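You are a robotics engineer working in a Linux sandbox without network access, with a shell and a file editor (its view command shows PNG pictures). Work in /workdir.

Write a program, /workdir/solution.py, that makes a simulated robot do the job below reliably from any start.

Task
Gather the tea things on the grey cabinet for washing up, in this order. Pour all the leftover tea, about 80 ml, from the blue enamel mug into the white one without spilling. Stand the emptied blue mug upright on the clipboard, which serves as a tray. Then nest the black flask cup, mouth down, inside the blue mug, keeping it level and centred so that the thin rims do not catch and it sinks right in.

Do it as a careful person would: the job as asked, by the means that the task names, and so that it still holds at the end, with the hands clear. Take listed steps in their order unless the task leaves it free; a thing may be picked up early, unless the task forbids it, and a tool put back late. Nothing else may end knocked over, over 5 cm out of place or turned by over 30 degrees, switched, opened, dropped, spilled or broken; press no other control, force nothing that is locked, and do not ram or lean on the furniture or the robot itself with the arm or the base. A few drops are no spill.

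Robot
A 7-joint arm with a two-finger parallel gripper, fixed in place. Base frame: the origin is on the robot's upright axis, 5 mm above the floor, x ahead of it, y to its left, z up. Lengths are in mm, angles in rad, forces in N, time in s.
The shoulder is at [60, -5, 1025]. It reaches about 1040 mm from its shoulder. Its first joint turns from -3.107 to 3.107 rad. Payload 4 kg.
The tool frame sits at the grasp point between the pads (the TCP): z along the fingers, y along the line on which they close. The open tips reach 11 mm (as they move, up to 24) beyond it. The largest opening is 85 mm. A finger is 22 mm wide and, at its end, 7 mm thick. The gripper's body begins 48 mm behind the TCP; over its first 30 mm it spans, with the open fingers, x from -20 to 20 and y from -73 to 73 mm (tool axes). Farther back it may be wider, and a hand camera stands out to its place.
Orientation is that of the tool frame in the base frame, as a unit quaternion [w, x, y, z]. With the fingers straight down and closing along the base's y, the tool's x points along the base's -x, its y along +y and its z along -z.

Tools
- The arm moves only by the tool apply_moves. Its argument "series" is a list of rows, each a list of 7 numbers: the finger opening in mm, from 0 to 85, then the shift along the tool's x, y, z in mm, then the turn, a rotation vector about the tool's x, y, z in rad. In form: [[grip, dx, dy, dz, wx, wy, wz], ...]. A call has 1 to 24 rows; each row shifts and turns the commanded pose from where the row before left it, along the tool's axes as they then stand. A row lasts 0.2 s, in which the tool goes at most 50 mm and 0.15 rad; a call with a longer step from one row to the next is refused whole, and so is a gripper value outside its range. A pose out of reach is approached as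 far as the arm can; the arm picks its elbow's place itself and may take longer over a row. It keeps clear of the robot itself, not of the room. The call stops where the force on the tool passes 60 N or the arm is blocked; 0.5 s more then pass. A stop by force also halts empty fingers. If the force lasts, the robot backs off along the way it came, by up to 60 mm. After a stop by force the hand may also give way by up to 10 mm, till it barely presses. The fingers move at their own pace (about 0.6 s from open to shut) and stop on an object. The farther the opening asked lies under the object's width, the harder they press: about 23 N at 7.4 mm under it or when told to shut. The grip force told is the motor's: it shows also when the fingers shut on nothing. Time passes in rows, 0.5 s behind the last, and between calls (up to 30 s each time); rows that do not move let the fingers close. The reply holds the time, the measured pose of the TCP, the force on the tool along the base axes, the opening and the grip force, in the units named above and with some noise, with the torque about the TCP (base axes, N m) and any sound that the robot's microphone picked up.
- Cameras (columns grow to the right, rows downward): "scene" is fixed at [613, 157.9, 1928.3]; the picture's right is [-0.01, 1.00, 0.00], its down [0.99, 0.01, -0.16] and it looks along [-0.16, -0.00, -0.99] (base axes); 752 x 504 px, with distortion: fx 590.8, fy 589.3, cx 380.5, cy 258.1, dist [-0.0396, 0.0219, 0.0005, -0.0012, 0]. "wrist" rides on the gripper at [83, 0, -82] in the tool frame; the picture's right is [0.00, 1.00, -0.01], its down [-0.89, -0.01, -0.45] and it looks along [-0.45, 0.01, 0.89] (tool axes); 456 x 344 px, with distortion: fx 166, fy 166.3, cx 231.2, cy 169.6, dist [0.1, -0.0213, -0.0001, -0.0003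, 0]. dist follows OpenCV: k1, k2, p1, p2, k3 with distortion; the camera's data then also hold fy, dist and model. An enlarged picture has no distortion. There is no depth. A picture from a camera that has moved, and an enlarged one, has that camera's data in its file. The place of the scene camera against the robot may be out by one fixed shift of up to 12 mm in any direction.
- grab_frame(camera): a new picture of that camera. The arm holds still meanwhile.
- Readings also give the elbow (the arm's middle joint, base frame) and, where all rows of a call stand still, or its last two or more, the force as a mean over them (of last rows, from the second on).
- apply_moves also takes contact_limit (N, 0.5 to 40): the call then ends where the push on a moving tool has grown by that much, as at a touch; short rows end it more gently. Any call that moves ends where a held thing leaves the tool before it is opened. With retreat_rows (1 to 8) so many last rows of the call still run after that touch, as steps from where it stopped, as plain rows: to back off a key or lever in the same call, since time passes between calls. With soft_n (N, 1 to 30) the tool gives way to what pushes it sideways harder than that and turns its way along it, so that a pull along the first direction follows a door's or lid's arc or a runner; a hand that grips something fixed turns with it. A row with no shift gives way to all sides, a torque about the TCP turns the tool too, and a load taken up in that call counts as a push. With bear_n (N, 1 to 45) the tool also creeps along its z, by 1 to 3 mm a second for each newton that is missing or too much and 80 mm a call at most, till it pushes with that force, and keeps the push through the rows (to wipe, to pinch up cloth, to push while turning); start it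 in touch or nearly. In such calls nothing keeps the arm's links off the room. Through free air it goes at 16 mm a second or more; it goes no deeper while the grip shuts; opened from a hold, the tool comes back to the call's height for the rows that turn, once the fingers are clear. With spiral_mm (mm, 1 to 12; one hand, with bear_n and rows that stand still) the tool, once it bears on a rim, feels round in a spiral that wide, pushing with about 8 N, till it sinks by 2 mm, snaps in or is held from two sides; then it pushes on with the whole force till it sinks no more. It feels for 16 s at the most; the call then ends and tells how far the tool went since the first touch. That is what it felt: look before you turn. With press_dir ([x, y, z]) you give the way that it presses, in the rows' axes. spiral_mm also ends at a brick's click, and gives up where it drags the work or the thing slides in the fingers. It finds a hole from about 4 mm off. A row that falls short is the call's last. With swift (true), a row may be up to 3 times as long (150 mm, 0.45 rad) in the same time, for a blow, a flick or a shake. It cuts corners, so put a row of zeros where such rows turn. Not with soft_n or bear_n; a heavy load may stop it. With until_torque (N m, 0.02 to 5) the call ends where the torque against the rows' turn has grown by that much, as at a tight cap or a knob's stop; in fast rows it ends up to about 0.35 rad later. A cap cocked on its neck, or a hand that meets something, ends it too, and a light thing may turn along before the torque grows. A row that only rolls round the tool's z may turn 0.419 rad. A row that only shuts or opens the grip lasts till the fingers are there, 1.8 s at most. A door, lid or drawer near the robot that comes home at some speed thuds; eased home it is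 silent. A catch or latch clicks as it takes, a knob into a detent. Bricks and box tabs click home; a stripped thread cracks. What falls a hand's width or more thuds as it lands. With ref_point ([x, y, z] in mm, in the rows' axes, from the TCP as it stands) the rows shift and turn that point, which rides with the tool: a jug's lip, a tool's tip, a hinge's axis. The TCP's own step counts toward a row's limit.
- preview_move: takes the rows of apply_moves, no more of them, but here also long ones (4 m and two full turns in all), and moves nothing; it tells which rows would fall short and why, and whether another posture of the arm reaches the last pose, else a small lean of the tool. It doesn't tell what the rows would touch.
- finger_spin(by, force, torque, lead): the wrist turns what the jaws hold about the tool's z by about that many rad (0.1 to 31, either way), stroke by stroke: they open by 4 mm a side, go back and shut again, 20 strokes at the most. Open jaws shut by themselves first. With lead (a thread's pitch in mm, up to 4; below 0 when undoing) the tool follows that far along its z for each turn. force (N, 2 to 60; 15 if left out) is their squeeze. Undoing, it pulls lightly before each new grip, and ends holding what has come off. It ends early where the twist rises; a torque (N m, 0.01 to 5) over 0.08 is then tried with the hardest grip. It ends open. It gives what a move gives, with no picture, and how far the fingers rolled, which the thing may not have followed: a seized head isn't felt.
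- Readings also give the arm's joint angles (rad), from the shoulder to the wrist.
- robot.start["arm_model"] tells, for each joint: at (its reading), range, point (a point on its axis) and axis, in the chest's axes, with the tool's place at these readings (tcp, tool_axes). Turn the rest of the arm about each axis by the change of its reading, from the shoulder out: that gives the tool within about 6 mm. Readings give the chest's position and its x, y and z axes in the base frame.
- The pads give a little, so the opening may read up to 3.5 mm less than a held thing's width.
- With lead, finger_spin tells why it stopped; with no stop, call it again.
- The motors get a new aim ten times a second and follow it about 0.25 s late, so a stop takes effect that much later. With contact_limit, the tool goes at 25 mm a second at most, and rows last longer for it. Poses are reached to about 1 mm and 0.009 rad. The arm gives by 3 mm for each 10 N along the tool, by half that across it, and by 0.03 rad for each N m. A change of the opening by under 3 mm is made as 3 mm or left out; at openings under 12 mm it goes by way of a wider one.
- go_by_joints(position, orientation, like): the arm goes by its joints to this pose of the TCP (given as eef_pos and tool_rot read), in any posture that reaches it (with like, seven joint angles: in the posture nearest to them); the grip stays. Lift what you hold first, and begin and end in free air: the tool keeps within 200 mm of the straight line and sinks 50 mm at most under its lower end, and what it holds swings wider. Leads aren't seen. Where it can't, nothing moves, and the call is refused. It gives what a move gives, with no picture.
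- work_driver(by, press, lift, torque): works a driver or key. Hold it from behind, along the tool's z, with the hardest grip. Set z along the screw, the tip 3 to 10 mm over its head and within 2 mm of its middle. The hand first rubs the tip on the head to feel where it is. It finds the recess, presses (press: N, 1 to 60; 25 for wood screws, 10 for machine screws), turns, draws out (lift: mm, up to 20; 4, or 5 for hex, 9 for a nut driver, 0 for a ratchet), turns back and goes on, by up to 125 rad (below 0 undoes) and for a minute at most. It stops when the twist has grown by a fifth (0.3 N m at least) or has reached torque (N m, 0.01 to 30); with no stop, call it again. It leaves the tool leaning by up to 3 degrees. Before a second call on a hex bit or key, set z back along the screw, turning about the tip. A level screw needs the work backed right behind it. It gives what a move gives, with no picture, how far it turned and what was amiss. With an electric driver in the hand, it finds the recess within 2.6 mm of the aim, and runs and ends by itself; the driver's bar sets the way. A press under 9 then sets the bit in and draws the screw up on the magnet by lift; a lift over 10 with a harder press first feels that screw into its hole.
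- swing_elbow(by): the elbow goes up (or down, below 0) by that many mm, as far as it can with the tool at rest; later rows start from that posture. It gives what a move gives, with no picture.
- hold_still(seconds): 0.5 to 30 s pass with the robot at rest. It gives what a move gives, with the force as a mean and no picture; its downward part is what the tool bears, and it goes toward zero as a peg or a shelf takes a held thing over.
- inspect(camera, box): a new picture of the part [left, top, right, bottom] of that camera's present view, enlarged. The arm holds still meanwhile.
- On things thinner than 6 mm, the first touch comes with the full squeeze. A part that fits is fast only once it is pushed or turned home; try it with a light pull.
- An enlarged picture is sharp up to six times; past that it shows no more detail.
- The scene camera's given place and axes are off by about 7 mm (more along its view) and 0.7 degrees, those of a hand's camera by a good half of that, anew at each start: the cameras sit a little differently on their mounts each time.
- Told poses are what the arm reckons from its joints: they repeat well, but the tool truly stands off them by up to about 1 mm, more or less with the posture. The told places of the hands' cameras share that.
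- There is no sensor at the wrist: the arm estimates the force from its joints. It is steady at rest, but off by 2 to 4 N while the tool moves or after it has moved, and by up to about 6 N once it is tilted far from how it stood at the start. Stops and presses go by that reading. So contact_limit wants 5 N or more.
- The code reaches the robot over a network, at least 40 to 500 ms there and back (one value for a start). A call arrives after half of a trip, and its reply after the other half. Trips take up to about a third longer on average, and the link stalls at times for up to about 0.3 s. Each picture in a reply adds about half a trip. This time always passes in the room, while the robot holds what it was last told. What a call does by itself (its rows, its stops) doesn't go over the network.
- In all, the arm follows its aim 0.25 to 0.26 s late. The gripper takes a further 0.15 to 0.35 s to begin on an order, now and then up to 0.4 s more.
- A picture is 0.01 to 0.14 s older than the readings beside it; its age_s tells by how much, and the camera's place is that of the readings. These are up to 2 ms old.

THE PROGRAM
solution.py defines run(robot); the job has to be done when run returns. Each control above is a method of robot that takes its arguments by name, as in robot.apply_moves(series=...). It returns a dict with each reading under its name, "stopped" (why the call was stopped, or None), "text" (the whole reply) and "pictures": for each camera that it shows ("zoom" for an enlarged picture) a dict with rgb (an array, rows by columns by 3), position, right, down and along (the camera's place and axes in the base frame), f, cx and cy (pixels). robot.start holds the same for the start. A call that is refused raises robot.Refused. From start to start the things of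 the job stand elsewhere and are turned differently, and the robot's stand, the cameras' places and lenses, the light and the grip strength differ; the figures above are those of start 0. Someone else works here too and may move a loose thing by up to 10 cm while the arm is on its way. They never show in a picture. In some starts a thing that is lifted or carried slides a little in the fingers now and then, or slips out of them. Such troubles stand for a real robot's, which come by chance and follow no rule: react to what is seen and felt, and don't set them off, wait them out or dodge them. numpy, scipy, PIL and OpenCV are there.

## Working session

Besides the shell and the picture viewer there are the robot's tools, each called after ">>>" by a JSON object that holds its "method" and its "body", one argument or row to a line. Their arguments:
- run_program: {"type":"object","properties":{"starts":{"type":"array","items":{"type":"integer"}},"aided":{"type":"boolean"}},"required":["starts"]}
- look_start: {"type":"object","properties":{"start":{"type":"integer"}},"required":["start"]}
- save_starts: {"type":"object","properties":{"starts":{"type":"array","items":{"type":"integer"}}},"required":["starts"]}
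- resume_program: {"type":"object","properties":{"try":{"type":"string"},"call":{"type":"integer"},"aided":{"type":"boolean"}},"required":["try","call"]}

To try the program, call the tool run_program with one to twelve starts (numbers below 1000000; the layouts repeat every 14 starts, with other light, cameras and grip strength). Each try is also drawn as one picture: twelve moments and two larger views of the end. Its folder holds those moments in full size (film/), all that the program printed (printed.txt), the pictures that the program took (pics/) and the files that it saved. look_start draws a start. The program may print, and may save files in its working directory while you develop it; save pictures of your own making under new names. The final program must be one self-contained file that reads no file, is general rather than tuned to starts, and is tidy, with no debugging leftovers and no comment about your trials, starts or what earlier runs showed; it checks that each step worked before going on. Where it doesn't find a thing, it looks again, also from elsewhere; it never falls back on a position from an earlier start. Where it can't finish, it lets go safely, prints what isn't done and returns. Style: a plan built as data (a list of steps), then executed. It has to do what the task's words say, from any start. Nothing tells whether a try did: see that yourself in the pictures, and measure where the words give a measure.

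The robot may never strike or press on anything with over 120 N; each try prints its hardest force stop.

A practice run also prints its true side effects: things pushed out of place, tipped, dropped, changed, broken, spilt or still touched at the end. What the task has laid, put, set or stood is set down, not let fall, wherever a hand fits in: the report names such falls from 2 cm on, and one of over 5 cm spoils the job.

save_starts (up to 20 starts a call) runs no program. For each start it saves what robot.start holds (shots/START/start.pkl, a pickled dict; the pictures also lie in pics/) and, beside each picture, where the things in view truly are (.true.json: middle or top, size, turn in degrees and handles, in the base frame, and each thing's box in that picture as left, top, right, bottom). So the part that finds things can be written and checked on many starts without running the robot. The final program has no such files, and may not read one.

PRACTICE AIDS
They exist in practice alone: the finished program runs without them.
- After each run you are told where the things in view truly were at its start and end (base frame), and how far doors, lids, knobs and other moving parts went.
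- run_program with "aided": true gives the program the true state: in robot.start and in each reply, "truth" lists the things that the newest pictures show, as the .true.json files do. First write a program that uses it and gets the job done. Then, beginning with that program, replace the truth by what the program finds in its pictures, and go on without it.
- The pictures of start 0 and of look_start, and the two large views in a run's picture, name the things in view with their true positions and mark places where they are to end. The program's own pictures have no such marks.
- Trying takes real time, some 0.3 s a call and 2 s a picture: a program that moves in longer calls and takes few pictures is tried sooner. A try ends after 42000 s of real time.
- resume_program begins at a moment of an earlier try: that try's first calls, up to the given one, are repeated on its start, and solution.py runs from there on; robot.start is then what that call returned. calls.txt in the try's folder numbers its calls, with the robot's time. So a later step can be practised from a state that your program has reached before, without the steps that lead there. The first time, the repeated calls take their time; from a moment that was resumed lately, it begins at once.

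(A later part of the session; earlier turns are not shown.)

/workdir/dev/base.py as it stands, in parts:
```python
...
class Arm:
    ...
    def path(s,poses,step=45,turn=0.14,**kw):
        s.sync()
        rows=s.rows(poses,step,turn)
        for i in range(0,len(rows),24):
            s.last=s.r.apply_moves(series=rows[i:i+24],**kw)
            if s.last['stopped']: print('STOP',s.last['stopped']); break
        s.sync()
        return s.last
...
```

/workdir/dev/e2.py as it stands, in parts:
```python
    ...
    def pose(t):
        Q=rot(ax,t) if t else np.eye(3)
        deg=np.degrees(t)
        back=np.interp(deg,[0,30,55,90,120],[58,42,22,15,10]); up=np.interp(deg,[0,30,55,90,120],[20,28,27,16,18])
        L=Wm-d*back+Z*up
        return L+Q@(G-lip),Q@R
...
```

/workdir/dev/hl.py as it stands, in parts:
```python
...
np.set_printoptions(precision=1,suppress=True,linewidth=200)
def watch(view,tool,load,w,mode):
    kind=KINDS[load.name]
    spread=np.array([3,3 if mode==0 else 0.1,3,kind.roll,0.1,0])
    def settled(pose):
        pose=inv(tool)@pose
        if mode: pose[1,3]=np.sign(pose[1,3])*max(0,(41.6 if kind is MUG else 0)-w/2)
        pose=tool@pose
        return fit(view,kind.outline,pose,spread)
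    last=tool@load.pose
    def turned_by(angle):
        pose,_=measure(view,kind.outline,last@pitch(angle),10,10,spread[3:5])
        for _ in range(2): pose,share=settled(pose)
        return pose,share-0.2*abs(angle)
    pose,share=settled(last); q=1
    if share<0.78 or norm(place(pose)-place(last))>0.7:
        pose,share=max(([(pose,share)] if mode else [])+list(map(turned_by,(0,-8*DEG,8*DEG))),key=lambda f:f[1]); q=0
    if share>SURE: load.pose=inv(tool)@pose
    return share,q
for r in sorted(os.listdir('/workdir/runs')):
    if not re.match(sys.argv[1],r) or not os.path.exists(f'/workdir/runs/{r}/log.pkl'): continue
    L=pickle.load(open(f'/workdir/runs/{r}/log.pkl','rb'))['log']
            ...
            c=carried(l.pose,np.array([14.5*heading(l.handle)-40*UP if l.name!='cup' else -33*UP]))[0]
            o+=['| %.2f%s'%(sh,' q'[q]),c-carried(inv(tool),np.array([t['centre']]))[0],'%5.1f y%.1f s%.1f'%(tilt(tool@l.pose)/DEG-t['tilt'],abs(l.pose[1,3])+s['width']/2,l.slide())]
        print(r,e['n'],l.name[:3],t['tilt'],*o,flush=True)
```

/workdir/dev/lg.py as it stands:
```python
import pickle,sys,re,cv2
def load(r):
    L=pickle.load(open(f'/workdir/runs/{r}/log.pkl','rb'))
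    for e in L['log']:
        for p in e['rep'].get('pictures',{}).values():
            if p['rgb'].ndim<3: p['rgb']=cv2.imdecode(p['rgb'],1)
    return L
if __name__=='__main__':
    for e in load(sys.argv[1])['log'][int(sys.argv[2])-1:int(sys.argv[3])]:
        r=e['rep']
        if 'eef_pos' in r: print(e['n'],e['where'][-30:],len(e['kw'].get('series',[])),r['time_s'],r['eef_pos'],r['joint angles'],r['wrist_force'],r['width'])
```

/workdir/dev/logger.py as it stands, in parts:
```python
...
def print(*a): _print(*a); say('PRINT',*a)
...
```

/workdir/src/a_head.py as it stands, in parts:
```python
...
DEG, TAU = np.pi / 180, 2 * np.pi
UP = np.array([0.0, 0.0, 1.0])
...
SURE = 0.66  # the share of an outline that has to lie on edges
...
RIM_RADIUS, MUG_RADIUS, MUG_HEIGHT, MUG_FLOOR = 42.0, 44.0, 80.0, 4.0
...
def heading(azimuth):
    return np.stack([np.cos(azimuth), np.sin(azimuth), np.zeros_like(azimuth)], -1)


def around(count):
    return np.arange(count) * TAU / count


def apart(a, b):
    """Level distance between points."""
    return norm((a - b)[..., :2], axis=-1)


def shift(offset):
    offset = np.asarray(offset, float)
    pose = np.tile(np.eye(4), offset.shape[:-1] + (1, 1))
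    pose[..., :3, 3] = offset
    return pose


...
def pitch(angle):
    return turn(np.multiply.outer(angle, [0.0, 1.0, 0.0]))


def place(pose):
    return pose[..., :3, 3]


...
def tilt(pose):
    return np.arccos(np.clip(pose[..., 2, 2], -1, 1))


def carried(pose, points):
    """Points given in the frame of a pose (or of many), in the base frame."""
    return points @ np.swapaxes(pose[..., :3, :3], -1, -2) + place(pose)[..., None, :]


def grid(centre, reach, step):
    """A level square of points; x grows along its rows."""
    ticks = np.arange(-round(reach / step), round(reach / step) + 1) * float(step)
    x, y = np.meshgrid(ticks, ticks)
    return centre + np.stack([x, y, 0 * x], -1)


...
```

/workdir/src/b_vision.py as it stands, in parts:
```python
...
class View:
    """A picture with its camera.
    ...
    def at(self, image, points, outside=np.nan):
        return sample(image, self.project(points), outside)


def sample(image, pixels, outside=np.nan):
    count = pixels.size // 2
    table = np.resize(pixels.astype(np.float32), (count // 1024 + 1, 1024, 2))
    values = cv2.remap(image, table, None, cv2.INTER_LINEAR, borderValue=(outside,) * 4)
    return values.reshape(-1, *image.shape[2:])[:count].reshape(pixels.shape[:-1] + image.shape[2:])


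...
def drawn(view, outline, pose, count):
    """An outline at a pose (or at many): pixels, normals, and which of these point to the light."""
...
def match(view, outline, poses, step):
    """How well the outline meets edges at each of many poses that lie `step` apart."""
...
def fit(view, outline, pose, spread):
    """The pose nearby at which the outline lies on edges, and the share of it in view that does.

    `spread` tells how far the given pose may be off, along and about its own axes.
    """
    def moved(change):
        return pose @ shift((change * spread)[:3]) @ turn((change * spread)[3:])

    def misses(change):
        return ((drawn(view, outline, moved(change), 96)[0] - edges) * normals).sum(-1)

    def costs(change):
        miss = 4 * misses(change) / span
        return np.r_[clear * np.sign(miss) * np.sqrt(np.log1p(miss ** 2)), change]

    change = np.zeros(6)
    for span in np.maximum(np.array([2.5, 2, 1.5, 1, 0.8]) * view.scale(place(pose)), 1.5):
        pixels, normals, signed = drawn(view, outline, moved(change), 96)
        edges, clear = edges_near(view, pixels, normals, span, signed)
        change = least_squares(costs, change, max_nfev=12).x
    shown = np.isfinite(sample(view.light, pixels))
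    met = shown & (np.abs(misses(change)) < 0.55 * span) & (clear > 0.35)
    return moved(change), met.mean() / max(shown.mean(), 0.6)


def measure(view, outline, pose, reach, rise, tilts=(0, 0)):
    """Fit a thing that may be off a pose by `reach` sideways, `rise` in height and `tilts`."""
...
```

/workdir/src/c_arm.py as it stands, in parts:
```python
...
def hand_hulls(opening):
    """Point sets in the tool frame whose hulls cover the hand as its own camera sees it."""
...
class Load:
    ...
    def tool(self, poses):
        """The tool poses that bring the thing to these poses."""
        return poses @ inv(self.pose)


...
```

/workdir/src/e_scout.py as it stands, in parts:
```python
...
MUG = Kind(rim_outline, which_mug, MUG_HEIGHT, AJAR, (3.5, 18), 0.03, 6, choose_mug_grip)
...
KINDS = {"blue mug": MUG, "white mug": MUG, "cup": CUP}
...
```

```bash
cd /workdir/dev && cat > z2.py <<'EOF'
import sys,re,glob,os,pickle
from lg import load
exec(''.join(open(f).read() for f in sorted(glob.glob('/workdir/src/[a-z]_*.py'))))
np.set_printoptions(precision=1,suppress=True,linewidth=200)
ims=[]
for r,n in (('020_start1',53),('020_start5',48),('020_start5',108),('020_start3',48)):
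    L=load(r)['log']; e=L[n-1]
    s=e['state']; pose=shift(s['eef_pos']); pose[:3,:3]=Rotation.from_quat(np.roll(s['tool_rot'],-1)).as_matrix()
    v0=View(e['rep']['pictures']['zoom'],e['errors']['wrist'])
    v=View(e['rep']['pictures']['zoom'],e['errors']['wrist'],[carried(pose,h) for h in hand_hulls(s['width'])])
    m,sh=fit(v,rim_outline,pose@L[n]['load'][1],np.array([3,3,3,.03,.1,0]))
    rgb=255*(v0.rgb/255)**0.6; rgb[np.isnan(v.light)]*=[1,.6,1]
    im=cv2.resize(rgb.astype(np.uint8),None,fx=2,fy=2,interpolation=cv2.INTER_CUBIC)
    px=drawn(v,rim_outline,m,96)[0]; print(r,sh,np.isfinite(sample(v.light,px)).mean())
    for i,p in enumerate(px): cv2.circle(im,tuple(np.round(p*2+.5).astype(int).tolist()),2,(255,0,0) if i<96 else (0,255,0) if i<144 else (0,0,255),-1)
    ims.append(im)
cv2.imwrite('/workdir/tmp/a.png',np.vstack([np.hstack(ims[:2]),np.hstack(ims[2:])])[...,::-1])
EOF
python3 z2.py
```

```text
020_start1 0.8072916666666667 0.5989583333333334
020_start5 0.7796610169491526 0.6145833333333334
020_start5 0.7378472222222222 0.5677083333333334
020_start3 0.8246527777777778 0.5833333333333334
```

View /workdir/tmp/a.png

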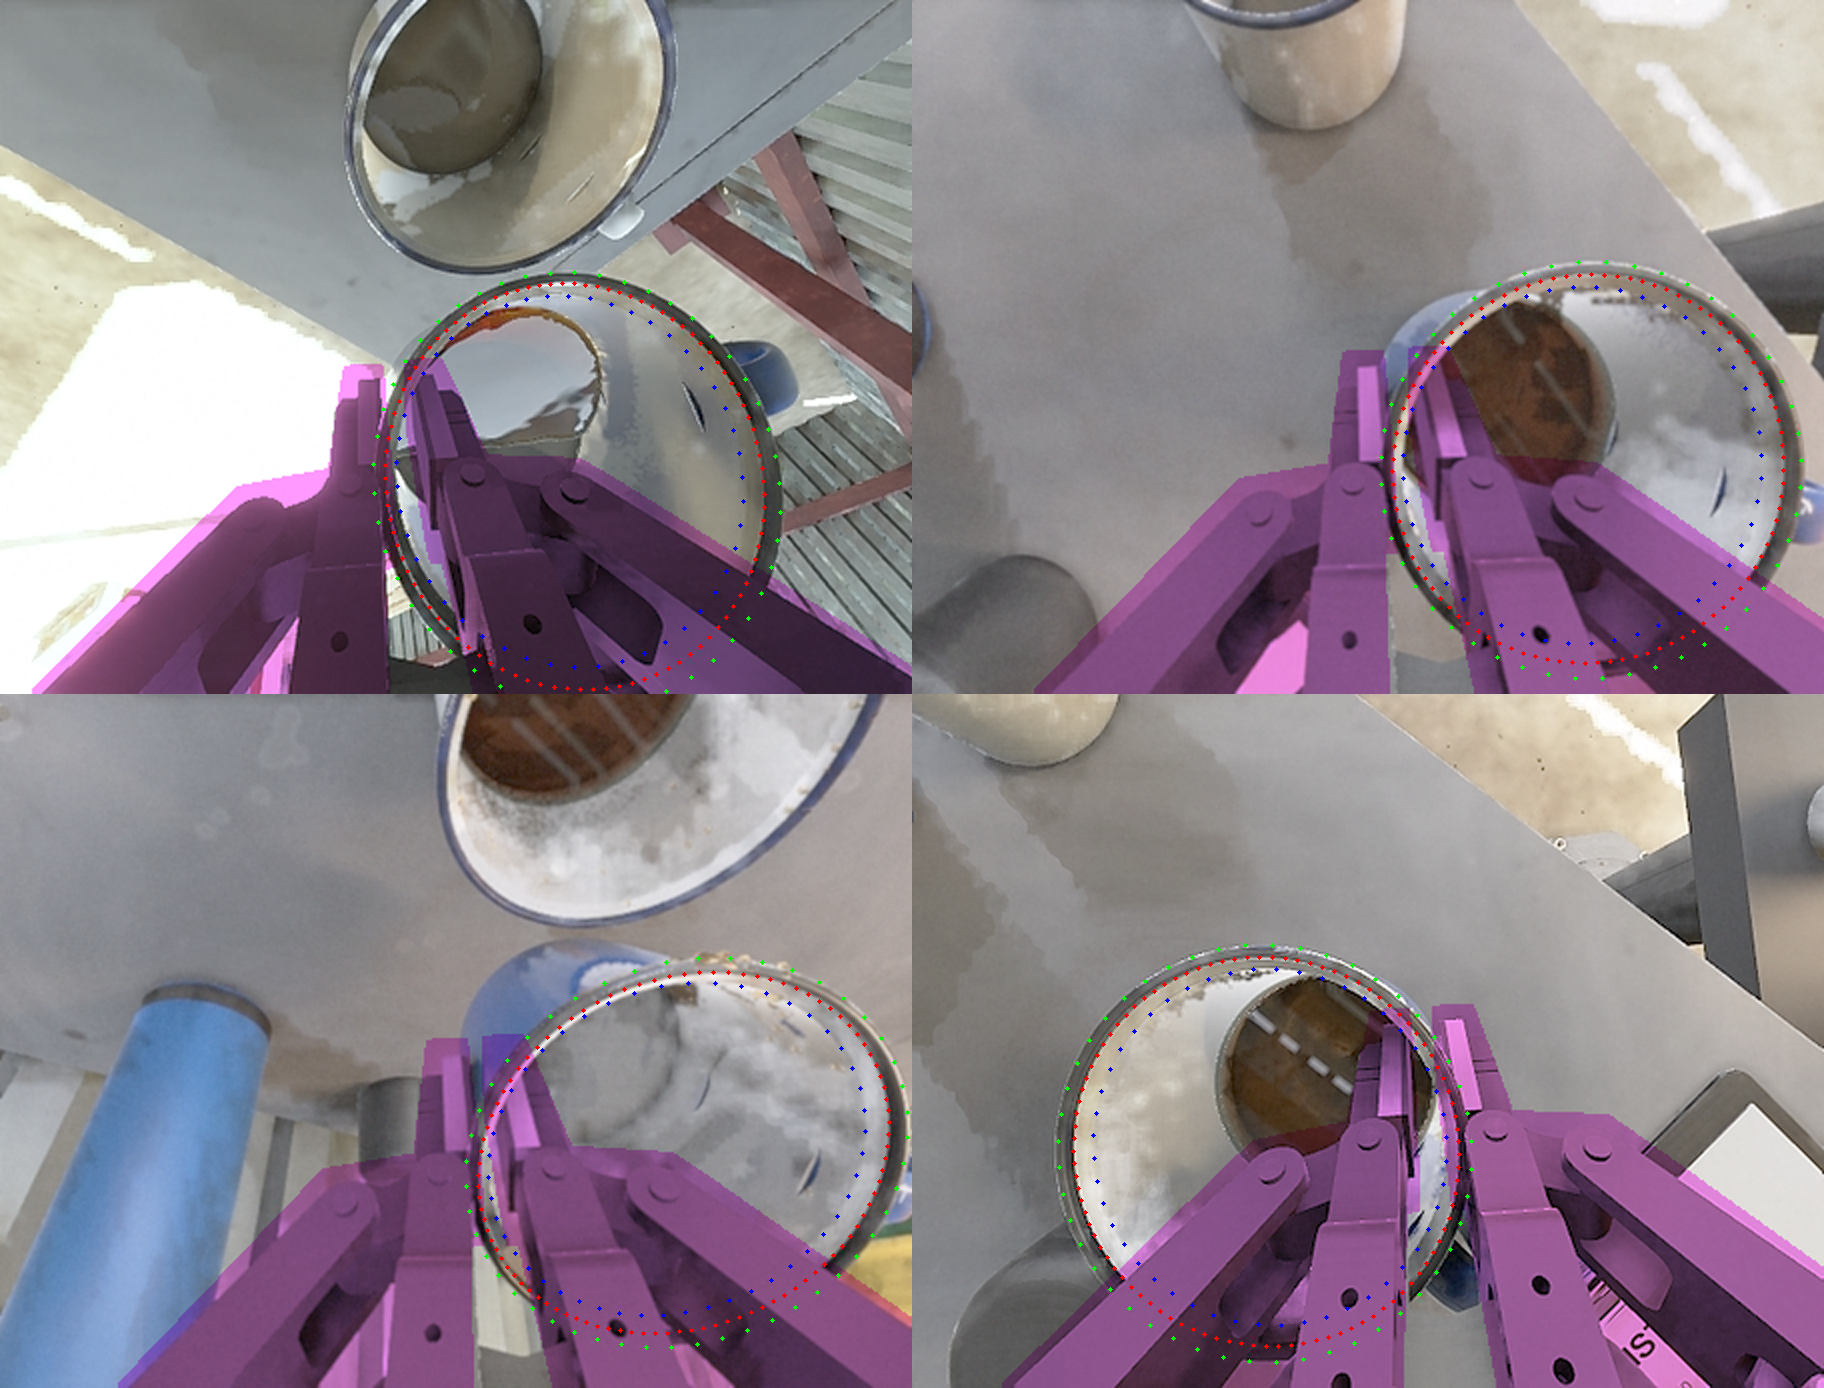

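```bash
cd /workdir/dev && python3 - <<'EOF'
s=open('hl.py').read()
a=s.index('def watch'); b=s.index('for r in sorted')
s=s[:a]+'''def watch(view,tool,load,w,mode):
    kind=KINDS[load.name]
    spread=np.array([3,(1,0.3)[mode],3,kind.roll,0.1,0])
    def play(pose):
        y=place(inv(pose)@tool)[1]
        return y-np.sign(y)*((41.2 if kind is MUG else 36.5)-w/2)
    def settled(pose):
        pose,share=fit(view,kind.outline,pose@shift([0,play(pose),0]),spread)
        return pose,share-0.02*play(pose)**2
    last=tool@load.pose
    def turned_by(angle):
        pose,_=measure(view,kind.outline,last@pitch(angle),10,10,spread[3:5])
        for _ in range(2): pose,share=settled(pose)
        return pose,share-0.2*abs(angle)
    pose,share=settled(last); q=1
    if share<0.78 or norm(place(pose)-place(last))>0.7:
        pose,share=max([settled(pose)]+list(map(turned_by,(0,-8*DEG,8*DEG))),key=lambda f:f[1]); q=0
    if share>SURE: load.pose=inv(tool)@pose
    return share,q
'''+s[b:].replace("abs(l.pose[1,3])","abs(inv(l.pose)[1,3])")
open('hl.py','w').write(s)
EOF
sed -i 's/max(shown.mean(), 0.6)/max(shown.mean(), 0.55)/' ../src/b_vision.py
(python3 hl.py '020_start(1|2)$' > /tmp/h1 & python3 hl.py '020_start(3|5|11)$' > /tmp/h2; wait; cat /tmp/h1 /tmp/h2 | grep blu | cut -c10-)
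```

```text
1 47 blu 2 | 0.88  [-0.1  0.  -2.6]  -0.3 y41.1 s-1.3 | 0.88  [-0.1  0.  -2.6]  -0.3 y41.1 s-1.3
1 50 blu 1 | 0.86  [ 0.  -0.5 -2.3]  -0.8 y40.9 s-2.6 | 0.85  [ 0.  -0.5 -2.3]  -0.8 y41.0 s-2.5
1 53 blu 45 | 0.81  [-0.2 -0.8 -2.1]   0.2 y40.8 s-1.7 | 0.79  [-0.2 -0.7 -2. ]   0.3 y40.8 s-1.7
1 57 blu 70 | 0.74  [ 0.3 -1.3 -2.2]   0.2 y40.3 s-2.3 | 0.77  [ 0.2 -1.2 -2.1]   0.4 y40.4 s-2.3
1 59 blu 82 | 0.77  [-0.6 -0.7 -1.9]   1.0 y40.6 s-1.6 | 0.77  [-0.7 -0.7 -1.9]   1.1 y40.6 s-1.6
1 61 blu 97 | 0.80q [-0.2 -0.3 -2.3]   0.4 y40.7 s-2.2 | 0.74  [-0.5 -0.3 -2.6]   1.1 y40.8 s-2.3
1 63 blu 112 | 0.62  [-0.2 -0.5 -2.6]   0.8 y40.7 s-2.2 | 0.62  [-0.5 -0.5 -2.8]   1.5 y40.8 s-2.3
1 66 blu 42 | 0.82q [-0.3 -0.8 -2.3]   0.8 y40.6 s-2.0 | 0.80q [-0.3 -0.7 -2.3]   0.9 y40.6 s-2.0
1 79 blu 4 | 0.91q [ 0.4 -0.8 -2.3]  -0.6 y40.6 s-2.1 | 0.90q [ 0.4 -0.7 -2.3]  -0.6 y40.7 s-2.0
2 48 blu 1 | 0.86  [-0.7 -0.4  0.7]   0.4 y41.4 s0.1 | 0.86  [-0.6 -0.3  0.8]   0.3 y41.4 s0.2
2 50 blu 1 | 0.81  [-0.4 -0.5  1.2]  -0.3 y41.1 s-0.4 | 0.80  [-0.4 -0.5  1.2]  -0.3 y41.1 s-0.5
2 53 blu 44 | 0.83q [-0.4 -0.2  1. ]   0.9 y41.6 s-0.5 | 0.83q [-0.4 -0.2  1.1]   0.7 y41.6 s-0.4
2 57 blu 66 | 0.78  [-0.1 -0.6  1.6]  -0.1 y41.0 s-0.5 | 0.82  [ 0.3 -0.4  1.8]  -0.8 y40.9 s-0.0
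2 60 blu 83 | 0.80q [-0.1  0.2  1.1]   0.7 y41.3 s-0.9 | 0.81  [0.  0.2 1.1]   0.5 y41.3 s-0.8
2 62 blu 98 | 0.81q [ 0.4 -0.2  0.7]   0.9 y41.4 s-1.2 | 0.80q [ 0.5 -0.1  0.8]   0.8 y41.4 s-1.0
2 64 blu 112 | 0.43  [ 0.3 -0.5  0.8]   0.9 y41.4 s-1.2 | 0.43  [ 0.4 -0.4  0.8]   0.8 y41.4 s-1.0
2 67 blu 42 | 0.88q [-0.5 -0.1  1.2]   0.8 y40.9 s-1.7 | 0.87q [-0.5 -0.1  1.1]   1.1 y40.9 s-1.9
2 79 blu 10 | 0.86  [ 0.2 -0.3  1.2]   0.1 y41.1 s-1.1 | 0.82  [ 0.1 -0.3  1.2]  -0.0 y41.1 s-1.2
11 53 blu 1 | 0.90  [ 0.6 -0.  -0.7]   0.2 y41.7 s0.1 | 0.89  [ 0.7  0.  -0.5]  -0.2 y41.7 s0.3
11 57 blu 1 | 0.89q [ 0.7  0.5 -1. ]  -0.3 y41.5 s-0.4 | 0.89q [ 0.8  0.5 -0.8]   0.1 y41.4 s-0.3
11 60 blu 1 | 0.90q [ 1.   0.4 -0.9]  -0.6 y41.5 s-0.5 | 0.89q [ 1.   0.5 -0.8]  -0.4 y41.5 s-0.4
11 63 blu 44 | 0.83q [ 0.2  0.3 -1.4]   1.5 y41.5 s-0.9 | 0.85q [ 0.2  0.4 -1.3]   1.4 y41.5 s-0.7
11 67 blu 69 | 0.82q [ 0.5 -0.4 -1.5]   1.2 y41.2 s-1.0 | 0.82q [ 0.5 -0.3 -1.1]   0.8 y41.3 s-0.5
11 69 blu 84 | 0.85q [ 0.9  0.2 -1.1]   0.7 y41.0 s-0.7 | 0.84q [ 0.9  0.3 -1.1]   0.8 y41.0 s-0.7
11 71 blu 99 | 0.77  [ 1.   0.2 -1.2]   1.1 y41.2 s-0.3 | 0.78  [ 0.9  0.2 -1.4]   1.3 y41.2 s-0.4
11 73 blu 114 | 0.49  [ 0.1  0.2 -0.9]   1.0 y41.2 s-0.3 | 0.50  [ 0.1  0.2 -1. ]   1.1 y41.2 s-0.4
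11 76 blu 44 | 0.85q [ 0.6  0.3 -0.9]   0.7 y41.3 s-1.1 | 0.85q [ 0.6  0.4 -0.8]   0.6 y41.3 s-0.9
11 90 blu 1 | 0.87q [ 1.1  0.1 -1.1]  -0.9 y41.3 s-1.0 | 0.87q [ 1.2  0.2 -0.9]  -0.7 y41.2 s-0.9
3 48 blu 2 | 0.85  [-0.5 -1.  -1.9]   0.2 y40.7 s-1.5 | 0.84  [-0.5 -1.1 -1.6]  -0.2 y40.7 s-1.1
3 50 blu 1 | 0.85q [ 0.5 -1.  -1.7]  -0.7 y40.7 s-1.8 | 0.85q [ 0.4 -1.1 -1.8]  -0.7 y40.7 s-1.9
3 53 blu 44 | 0.83  [ 0.6 -0.7 -1.4]   0.8 y40.3 s-1.2 | 0.85  [ 0.5 -0.6 -1.8]   1.3 y40.4 s-1.6
3 57 blu 69 | 0.85q [-0.1 -1.3 -0.6]   0.6 y40.5 s-1.1 | 0.82q [-0.3 -1.3 -0.7]   0.9 y40.7 s-1.2
3 59 blu 85 | 0.85q [ 0.1 -0.7 -1.4]   0.0 y41.0 s-1.2 | 0.87q [-0.  -0.8 -1.4]   0.2 y41.1 s-1.1
3 61 blu 100 | 0.84q [ 0.  -1.6 -1.3]   0.2 y41.0 s-1.0 | 0.84q [ 0.  -1.6 -1.3]   0.3 y41.1 s-1.0
3 63 blu 115 | 0.45  [-0.5 -1.4 -1.2]  -0.1 y41.0 s-1.0 | 0.45  [-0.5 -1.4 -1.2]  -0.0 y41.1 s-1.0
3 66 blu 44 | 0.85q [-0.7 -1.3 -0.8]   0.8 y41.2 s-0.9 | 0.85q [-0.7 -1.3 -0.8]   0.8 y41.2 s-0.8
3 81 blu 0 | 0.87q [-0.4 -0.5 -0.8]   0.3 y40.9 s-0.9 | 0.90q [-0.4 -0.5 -0.8]   0.4 y40.9 s-1.0
5 48 blu 3 | 0.79  [ 1.1  0.3 -0.9]   0.4 y41.5 s-0.4 | 0.82  [ 1.2  0.2 -0.9]   0.5 y41.4 s-0.6
5 50 blu 1 | 0.76  [ 1.3 -0.3 -1.5]  -0.5 y41.2 s-1.3 | 0.76  [ 1.3 -0.3 -1.5]  -0.5 y41.2 s-1.3
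5 90 blu 3 | 0.81  [ 1.5 -0.5 -2. ]   0.6 y40.7 s-2.6 | 0.81  [ 1.5 -0.5 -2. ]   0.6 y40.7 s-2.6
5 92 blu 3 | 0.81  [ 0.4 -0.8 -2. ]  -0.5 y40.5 s-1.6 | 0.82  [ 0.3 -0.5 -1.8]  -0.5 y40.8 s-1.2
5 95 blu 42 | 0.81  [-0.  -0.2 -1.3]   0.6 y41.1 s-0.3 | 0.80q [-0.  -0.2 -1.3]   0.6 y41.2 s-0.3
5 99 blu 70 | 0.84q [ 0.2  0.1 -1.2]   0.1 y41.2 s0.0 | 0.84q [ 0.2  0.1 -1.2]   0.1 y41.2 s-0.0
5 101 blu 85 | 0.79q [ 0.7  0.1 -1.6]   0.1 y41.5 s-0.3 | 0.80q [ 0.7  0.1 -1.6]   0.1 y41.5 s-0.3
5 103 blu 100 | 0.74  [-0.1  0.4 -0.8]  -0.4 y41.5 s0.4 | 0.77  [-0.1  0.4 -0.8]  -0.5 y41.5 s0.5
5 105 blu 115 | 0.35  [ 0.4  0.4 -0.8]  -0.1 y41.5 s0.4 | 0.39  [ 0.4  0.4 -0.8]  -0.2 y41.5 s0.5
5 108 blu 37 | 0.76  [ 1.  -0.3 -2.2]   0.7 y41.4 s-1.6 | 0.77  [ 1.  -0.4 -2.2]   0.7 y41.3 s-1.7
5 123 blu 1 | 0.83q [ 0.5  0.2 -2. ]  -0.5 y41.6 s-1.9 | 0.83q [ 0.6  0.2 -2.1]  -0.5 y41.5 s-1.9
```

```bash
cd /workdir/dev && cat > tea.py <<'EOF'
import sys,re,glob,os,pickle
exec(''.join(open(f).read() for f in sorted(glob.glob('/workdir/src/[a-z]_*.py'))))
def tea(view,mug):
    red=view.tone[...,0]-view.tone[...,1]
    eye=carried(inv(mug),view.eye[None])[0]
    floor=grid((MUG_FLOOR+8-MUG_HEIGHT)*UP,RIM_RADIUS,2).reshape(-1,3)
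    mouth=floor+(eye-floor)*(floor[:,2]/(floor[:,2]-eye[2]))[:,None]
    floor=floor[np.maximum(apart(floor,0),apart(mouth,0))<RIM_RADIUS-4]
    f=view.at(red,carried(mug,floor)); w=view.at(red,carried(mug,(RIM_RADIUS-2.5)*heading(around(90))-4.3*UP))
    return np.nanpercentile(np.r_[f,0],80)-np.nanmedian(w),np.isfinite(f).sum()
for r in sorted(os.listdir('/workdir/runs')):
    if not re.match(sys.argv[1],r) or not os.path.exists(f'/workdir/runs/{r}/log.pkl'): continue
    L=pickle.load(open(f'/workdir/runs/{r}/log.pkl','rb'))['log']; out={'blue mug':[],'white mug':[]}; poured=False
    for e,nx in zip(L,L[1:]):
        w=e['where']
        if w.startswith('pour') and e['call']=='hold_still' and e['kw']['seconds']==2:
            for o in out.values(): o.append('||')
        if 'zoom' not in e['rep'].get('pictures',{}) or e['kw']['camera']!='wrist' or 'nest' in w or e['load'] and e['load'][0]=='cup': continue
        if any('nest' in x['where'] for x in L[:e['n']]): continue
        s=e['state']; pose=shift(s['eef_pos']); pose[:3,:3]=Rotation.from_quat(np.roll(s['tool_rot'],-1)).as_matrix()
        p=dict(e['rep']['pictures']['zoom']); p['rgb']=cv2.imdecode(p['rgb'],1) if p['rgb'].ndim<3 else p['rgb']
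        v=View(p,e['errors']['wrist'],[carried(pose,h) for h in hand_hulls(s['width'])])
        if 'watch_load' in w:
            if not nx['load']: continue
            m=pose@nx['load'][1]; n='blue mug'
            if tilt(m)>0.3: continue
        else:
            n=[k for k in out if not np.array_equal(e['things'][k],nx['things'][k])]
            if not n: continue
            n=n[0]; m=nx['things'][n]
        out[n].append('%s %.2f/%d'%(w[:2],*tea(v,m)))
    for n,o in out.items(): print(r[4:],n[0],'  '.join(o))
EOF
python3 tea.py '015|020' | sort -k2,2 -s
```

```text
start14 b ca 0.29/726  ca 0.26/1125  ca 0.27/831  ca 0.28/1123  ca 0.28/1124  pi 0.30/1124  pi 0.29/1088  pi 0.27/592  pi 0.26/531  po 0.31/530  ||  st 0.01/543  st 0.02/1033
start15 b ca 0.30/829  ca 0.32/1125  ca 0.33/783  ca 0.30/1125  ca 0.30/1125  pi 0.25/1107  pi 0.29/1100  pi 0.28/645  pi 0.32/635  po 0.33/645  ||  st 0.04/446  st 0.04/762
start16 b ca 0.40/1125  ca 0.41/1125  ca 0.26/697  ca 0.33/1125  ca 0.33/1125  pi 0.39/1083  pi 0.43/1051  pi 0.34/541  pi 0.42/564  po 0.41/560  ||  st 0.05/542  st 0.06/981
start17 b ca 0.27/766  ca 0.31/1125  ca 0.33/801  ca 0.28/1125  ca 0.28/1125  pi 0.28/1113  pi 0.29/1124  pi 0.24/563  pi 0.28/591  po 0.30/575  ||  st 0.03/623  st 0.04/1007
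start18 b ca 0.29/740  ca 0.30/1125  ca 0.27/879  ca 0.26/1120  ca 0.27/1120  pi 0.29/1125  pi 0.29/1100  pi 0.22/593  pi 0.55/589  po 0.29/591  ||  st 0.02/583  st 0.02/896
start19 b ca 0.36/845  ca 0.31/1125  ca 0.35/836  ca 0.33/1122  ca 0.33/1124  pi 0.39/1125  pi 0.34/1099  pi 0.32/609  pi 0.36/524  po 0.42/518  ||  st 0.03/509  st 0.04/869
start20 b ca 0.35/898  ca 0.35/1125  ca 0.35/751  ca 0.31/1125  ca 0.31/1125  pi 0.33/1109  pi 0.33/1096  pi 0.27/622  pi 0.32/610  po 0.34/598  ||  st 0.04/606  st 0.06/1031
start21 b ca 0.35/889  ca 0.35/1125  ca 0.34/829  ca 0.34/1125  ca 0.34/1125  pi 0.36/1125  pi 0.33/1096  pi 0.31/638  pi 0.32/619  po 0.34/614  ||  st 0.03/609  st 0.04/1039
start23 b ca 0.35/948  ca 0.37/1125  ca 0.36/809  ca 0.34/1125  ca 0.34/1125  pi 0.35/1125  pi 0.35/1109  pi 0.32/530  pi 0.32/470  po 0.38/479  ||  st 0.05/484  st 0.07/1100
start5 b ca 0.40/793  ca 0.36/1125  ca 0.27/753  ca 0.37/1125  ca 0.38/1125  pi 0.31/1095  pi 0.35/1092  pi 0.29/693  pi 0.43/786  pi 0.29/1086  pi 0.32/1100  pi 0.29/683  pi 0.56/681  po 0.31/671  pi 0.44/1083  pi 0.36/1107  pi 0.33/664  pi 0.26/672  po 0.24/674  ||  st 0.03/655  st 0.04/1013
start8 b ca 0.35/929  ca 0.36/1125  ca 0.35/860  ca 0.33/1114  ca 0.33/1116  pi 0.32/1125  pi 0.30/1116  pi 0.33/594  pi 0.35/510  po 0.33/559  ||  st 0.02/560  st 0.03/984
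start9 b ca 0.37/892  ca 0.37/1125  ca 0.40/797  ca 0.34/1125  ca 0.34/1125  pi 0.36/1118  pi 0.34/1116  pi 0.33/537  pi 0.36/475  po 0.39/540  ||  st 0.04/553  st 0.03/560  st 0.07/1007
start1 b ca 0.28/749  ca 0.34/1125  ca 0.31/791  ca 0.31/1125  ca 0.32/1125  pi 0.30/1121  pi 0.31/1081  pi 0.24/511  pi 0.31/487  po 0.34/477  ||  st 0.03/509  st 0.06/1094
start11 b ca 0.28/708  ca 0.35/1125  ca 0.37/800  ca 0.31/1124  ca 0.32/1124  pi 0.30/1111  pi 0.35/1067  pi 0.32/609  pi 0.36/606  po 0.32/606  po 0.32/607  ||  st 0.02/596  st 0.06/1098
start13 b ca 0.38/859  ca 0.37/1125  ca 0.33/817  ca 0.43/1125  ca 0.43/1125  pi 0.44/1125  pi 0.39/1102  pi 0.32/585  pi 0.36/551
start2 b ca 0.40/1125  ca 0.34/1125  ca 0.38/1104  ca 0.34/1125  ca 0.35/1125  pi 0.40/1111  pi 0.36/1087  pi 0.36/615  pi 0.38/581  po 0.36/571  ||  st 0.02/652  st 0.07/1035
start3 b ca 0.24/800  ca 0.24/1125  ca 0.24/818  ca 0.22/1125  ca 0.22/1125  pi 0.23/1111  pi 0.21/1075  pi 0.20/569  pi 0.22/563  po 0.59/551  ||  st 0.00/560  st 0.04/1045
start5 b ca 0.40/795  ca 0.36/1125  ca 0.27/751  ca 0.37/1125  ca 0.37/1125  pi 0.32/1090  pi 0.33/1026  pi 0.25/488  pi 0.31/488  po 0.30/482  pi 0.30/1085  pi 0.31/1026  pi 0.29/489  pi 0.32/470  po 0.33/500  ||  st -0.01/465  st 0.04/848
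start14 w lo 0.06/1125  po 0.04/558  po 0.05/899  ||  po 0.27/910
start15 w lo 0.09/1125  po 0.06/623  po 0.04/880  ||  po 0.32/754
start16 w lo 0.11/1125  po 0.08/603  po 0.09/851  ||  po 0.44/870
start17 w lo 0.09/1125  po 0.06/565  po 0.08/977  ||  po 0.31/961
start18 w lo 0.04/1125  po 0.03/633  po 0.04/532  ||  po 0.48/457
start19 w lo 0.09/1125  po 0.08/533  po 0.07/934  ||  po 0.47/928
start20 w lo 0.10/1125  po 0.03/603  po 0.08/919  ||  po 0.36/916
start21 w lo 0.12/1125  po 0.09/591  po 0.09/974  ||  po 0.33/977
start23 w lo 0.10/1125  po 0.09/447  po 0.07/1038  ||  po 0.33/1040
start5 w lo 0.11/1125  po 0.10/659  po 0.10/659  po 0.10/918  ||  po 0.33/871
start8 w lo 0.08/1125  po 0.06/519  po 0.04/833  ||  po 0.30/854
start9 w lo 0.10/1125  po 0.07/446  po 0.07/937  ||  po 0.31/928
start1 w lo 0.12/1125  po 0.09/569  po 0.07/969  ||  po 0.28/966
start11 w lo 0.11/1125  po 0.02/538  po 0.07/794  po 0.06/968  ||  po 0.27/974
start13 w lo 0.12/1125
start2 w lo 0.12/1125  po 0.12/662  po 0.07/1013  ||  po 0.30/965
start3 w lo 0.06/1125  po 0.05/625  po 0.05/998  ||  po 0.25/983
start5 w lo 0.12/1125  po 0.05/598  po 0.10/673  ||  po 0.36/604
```

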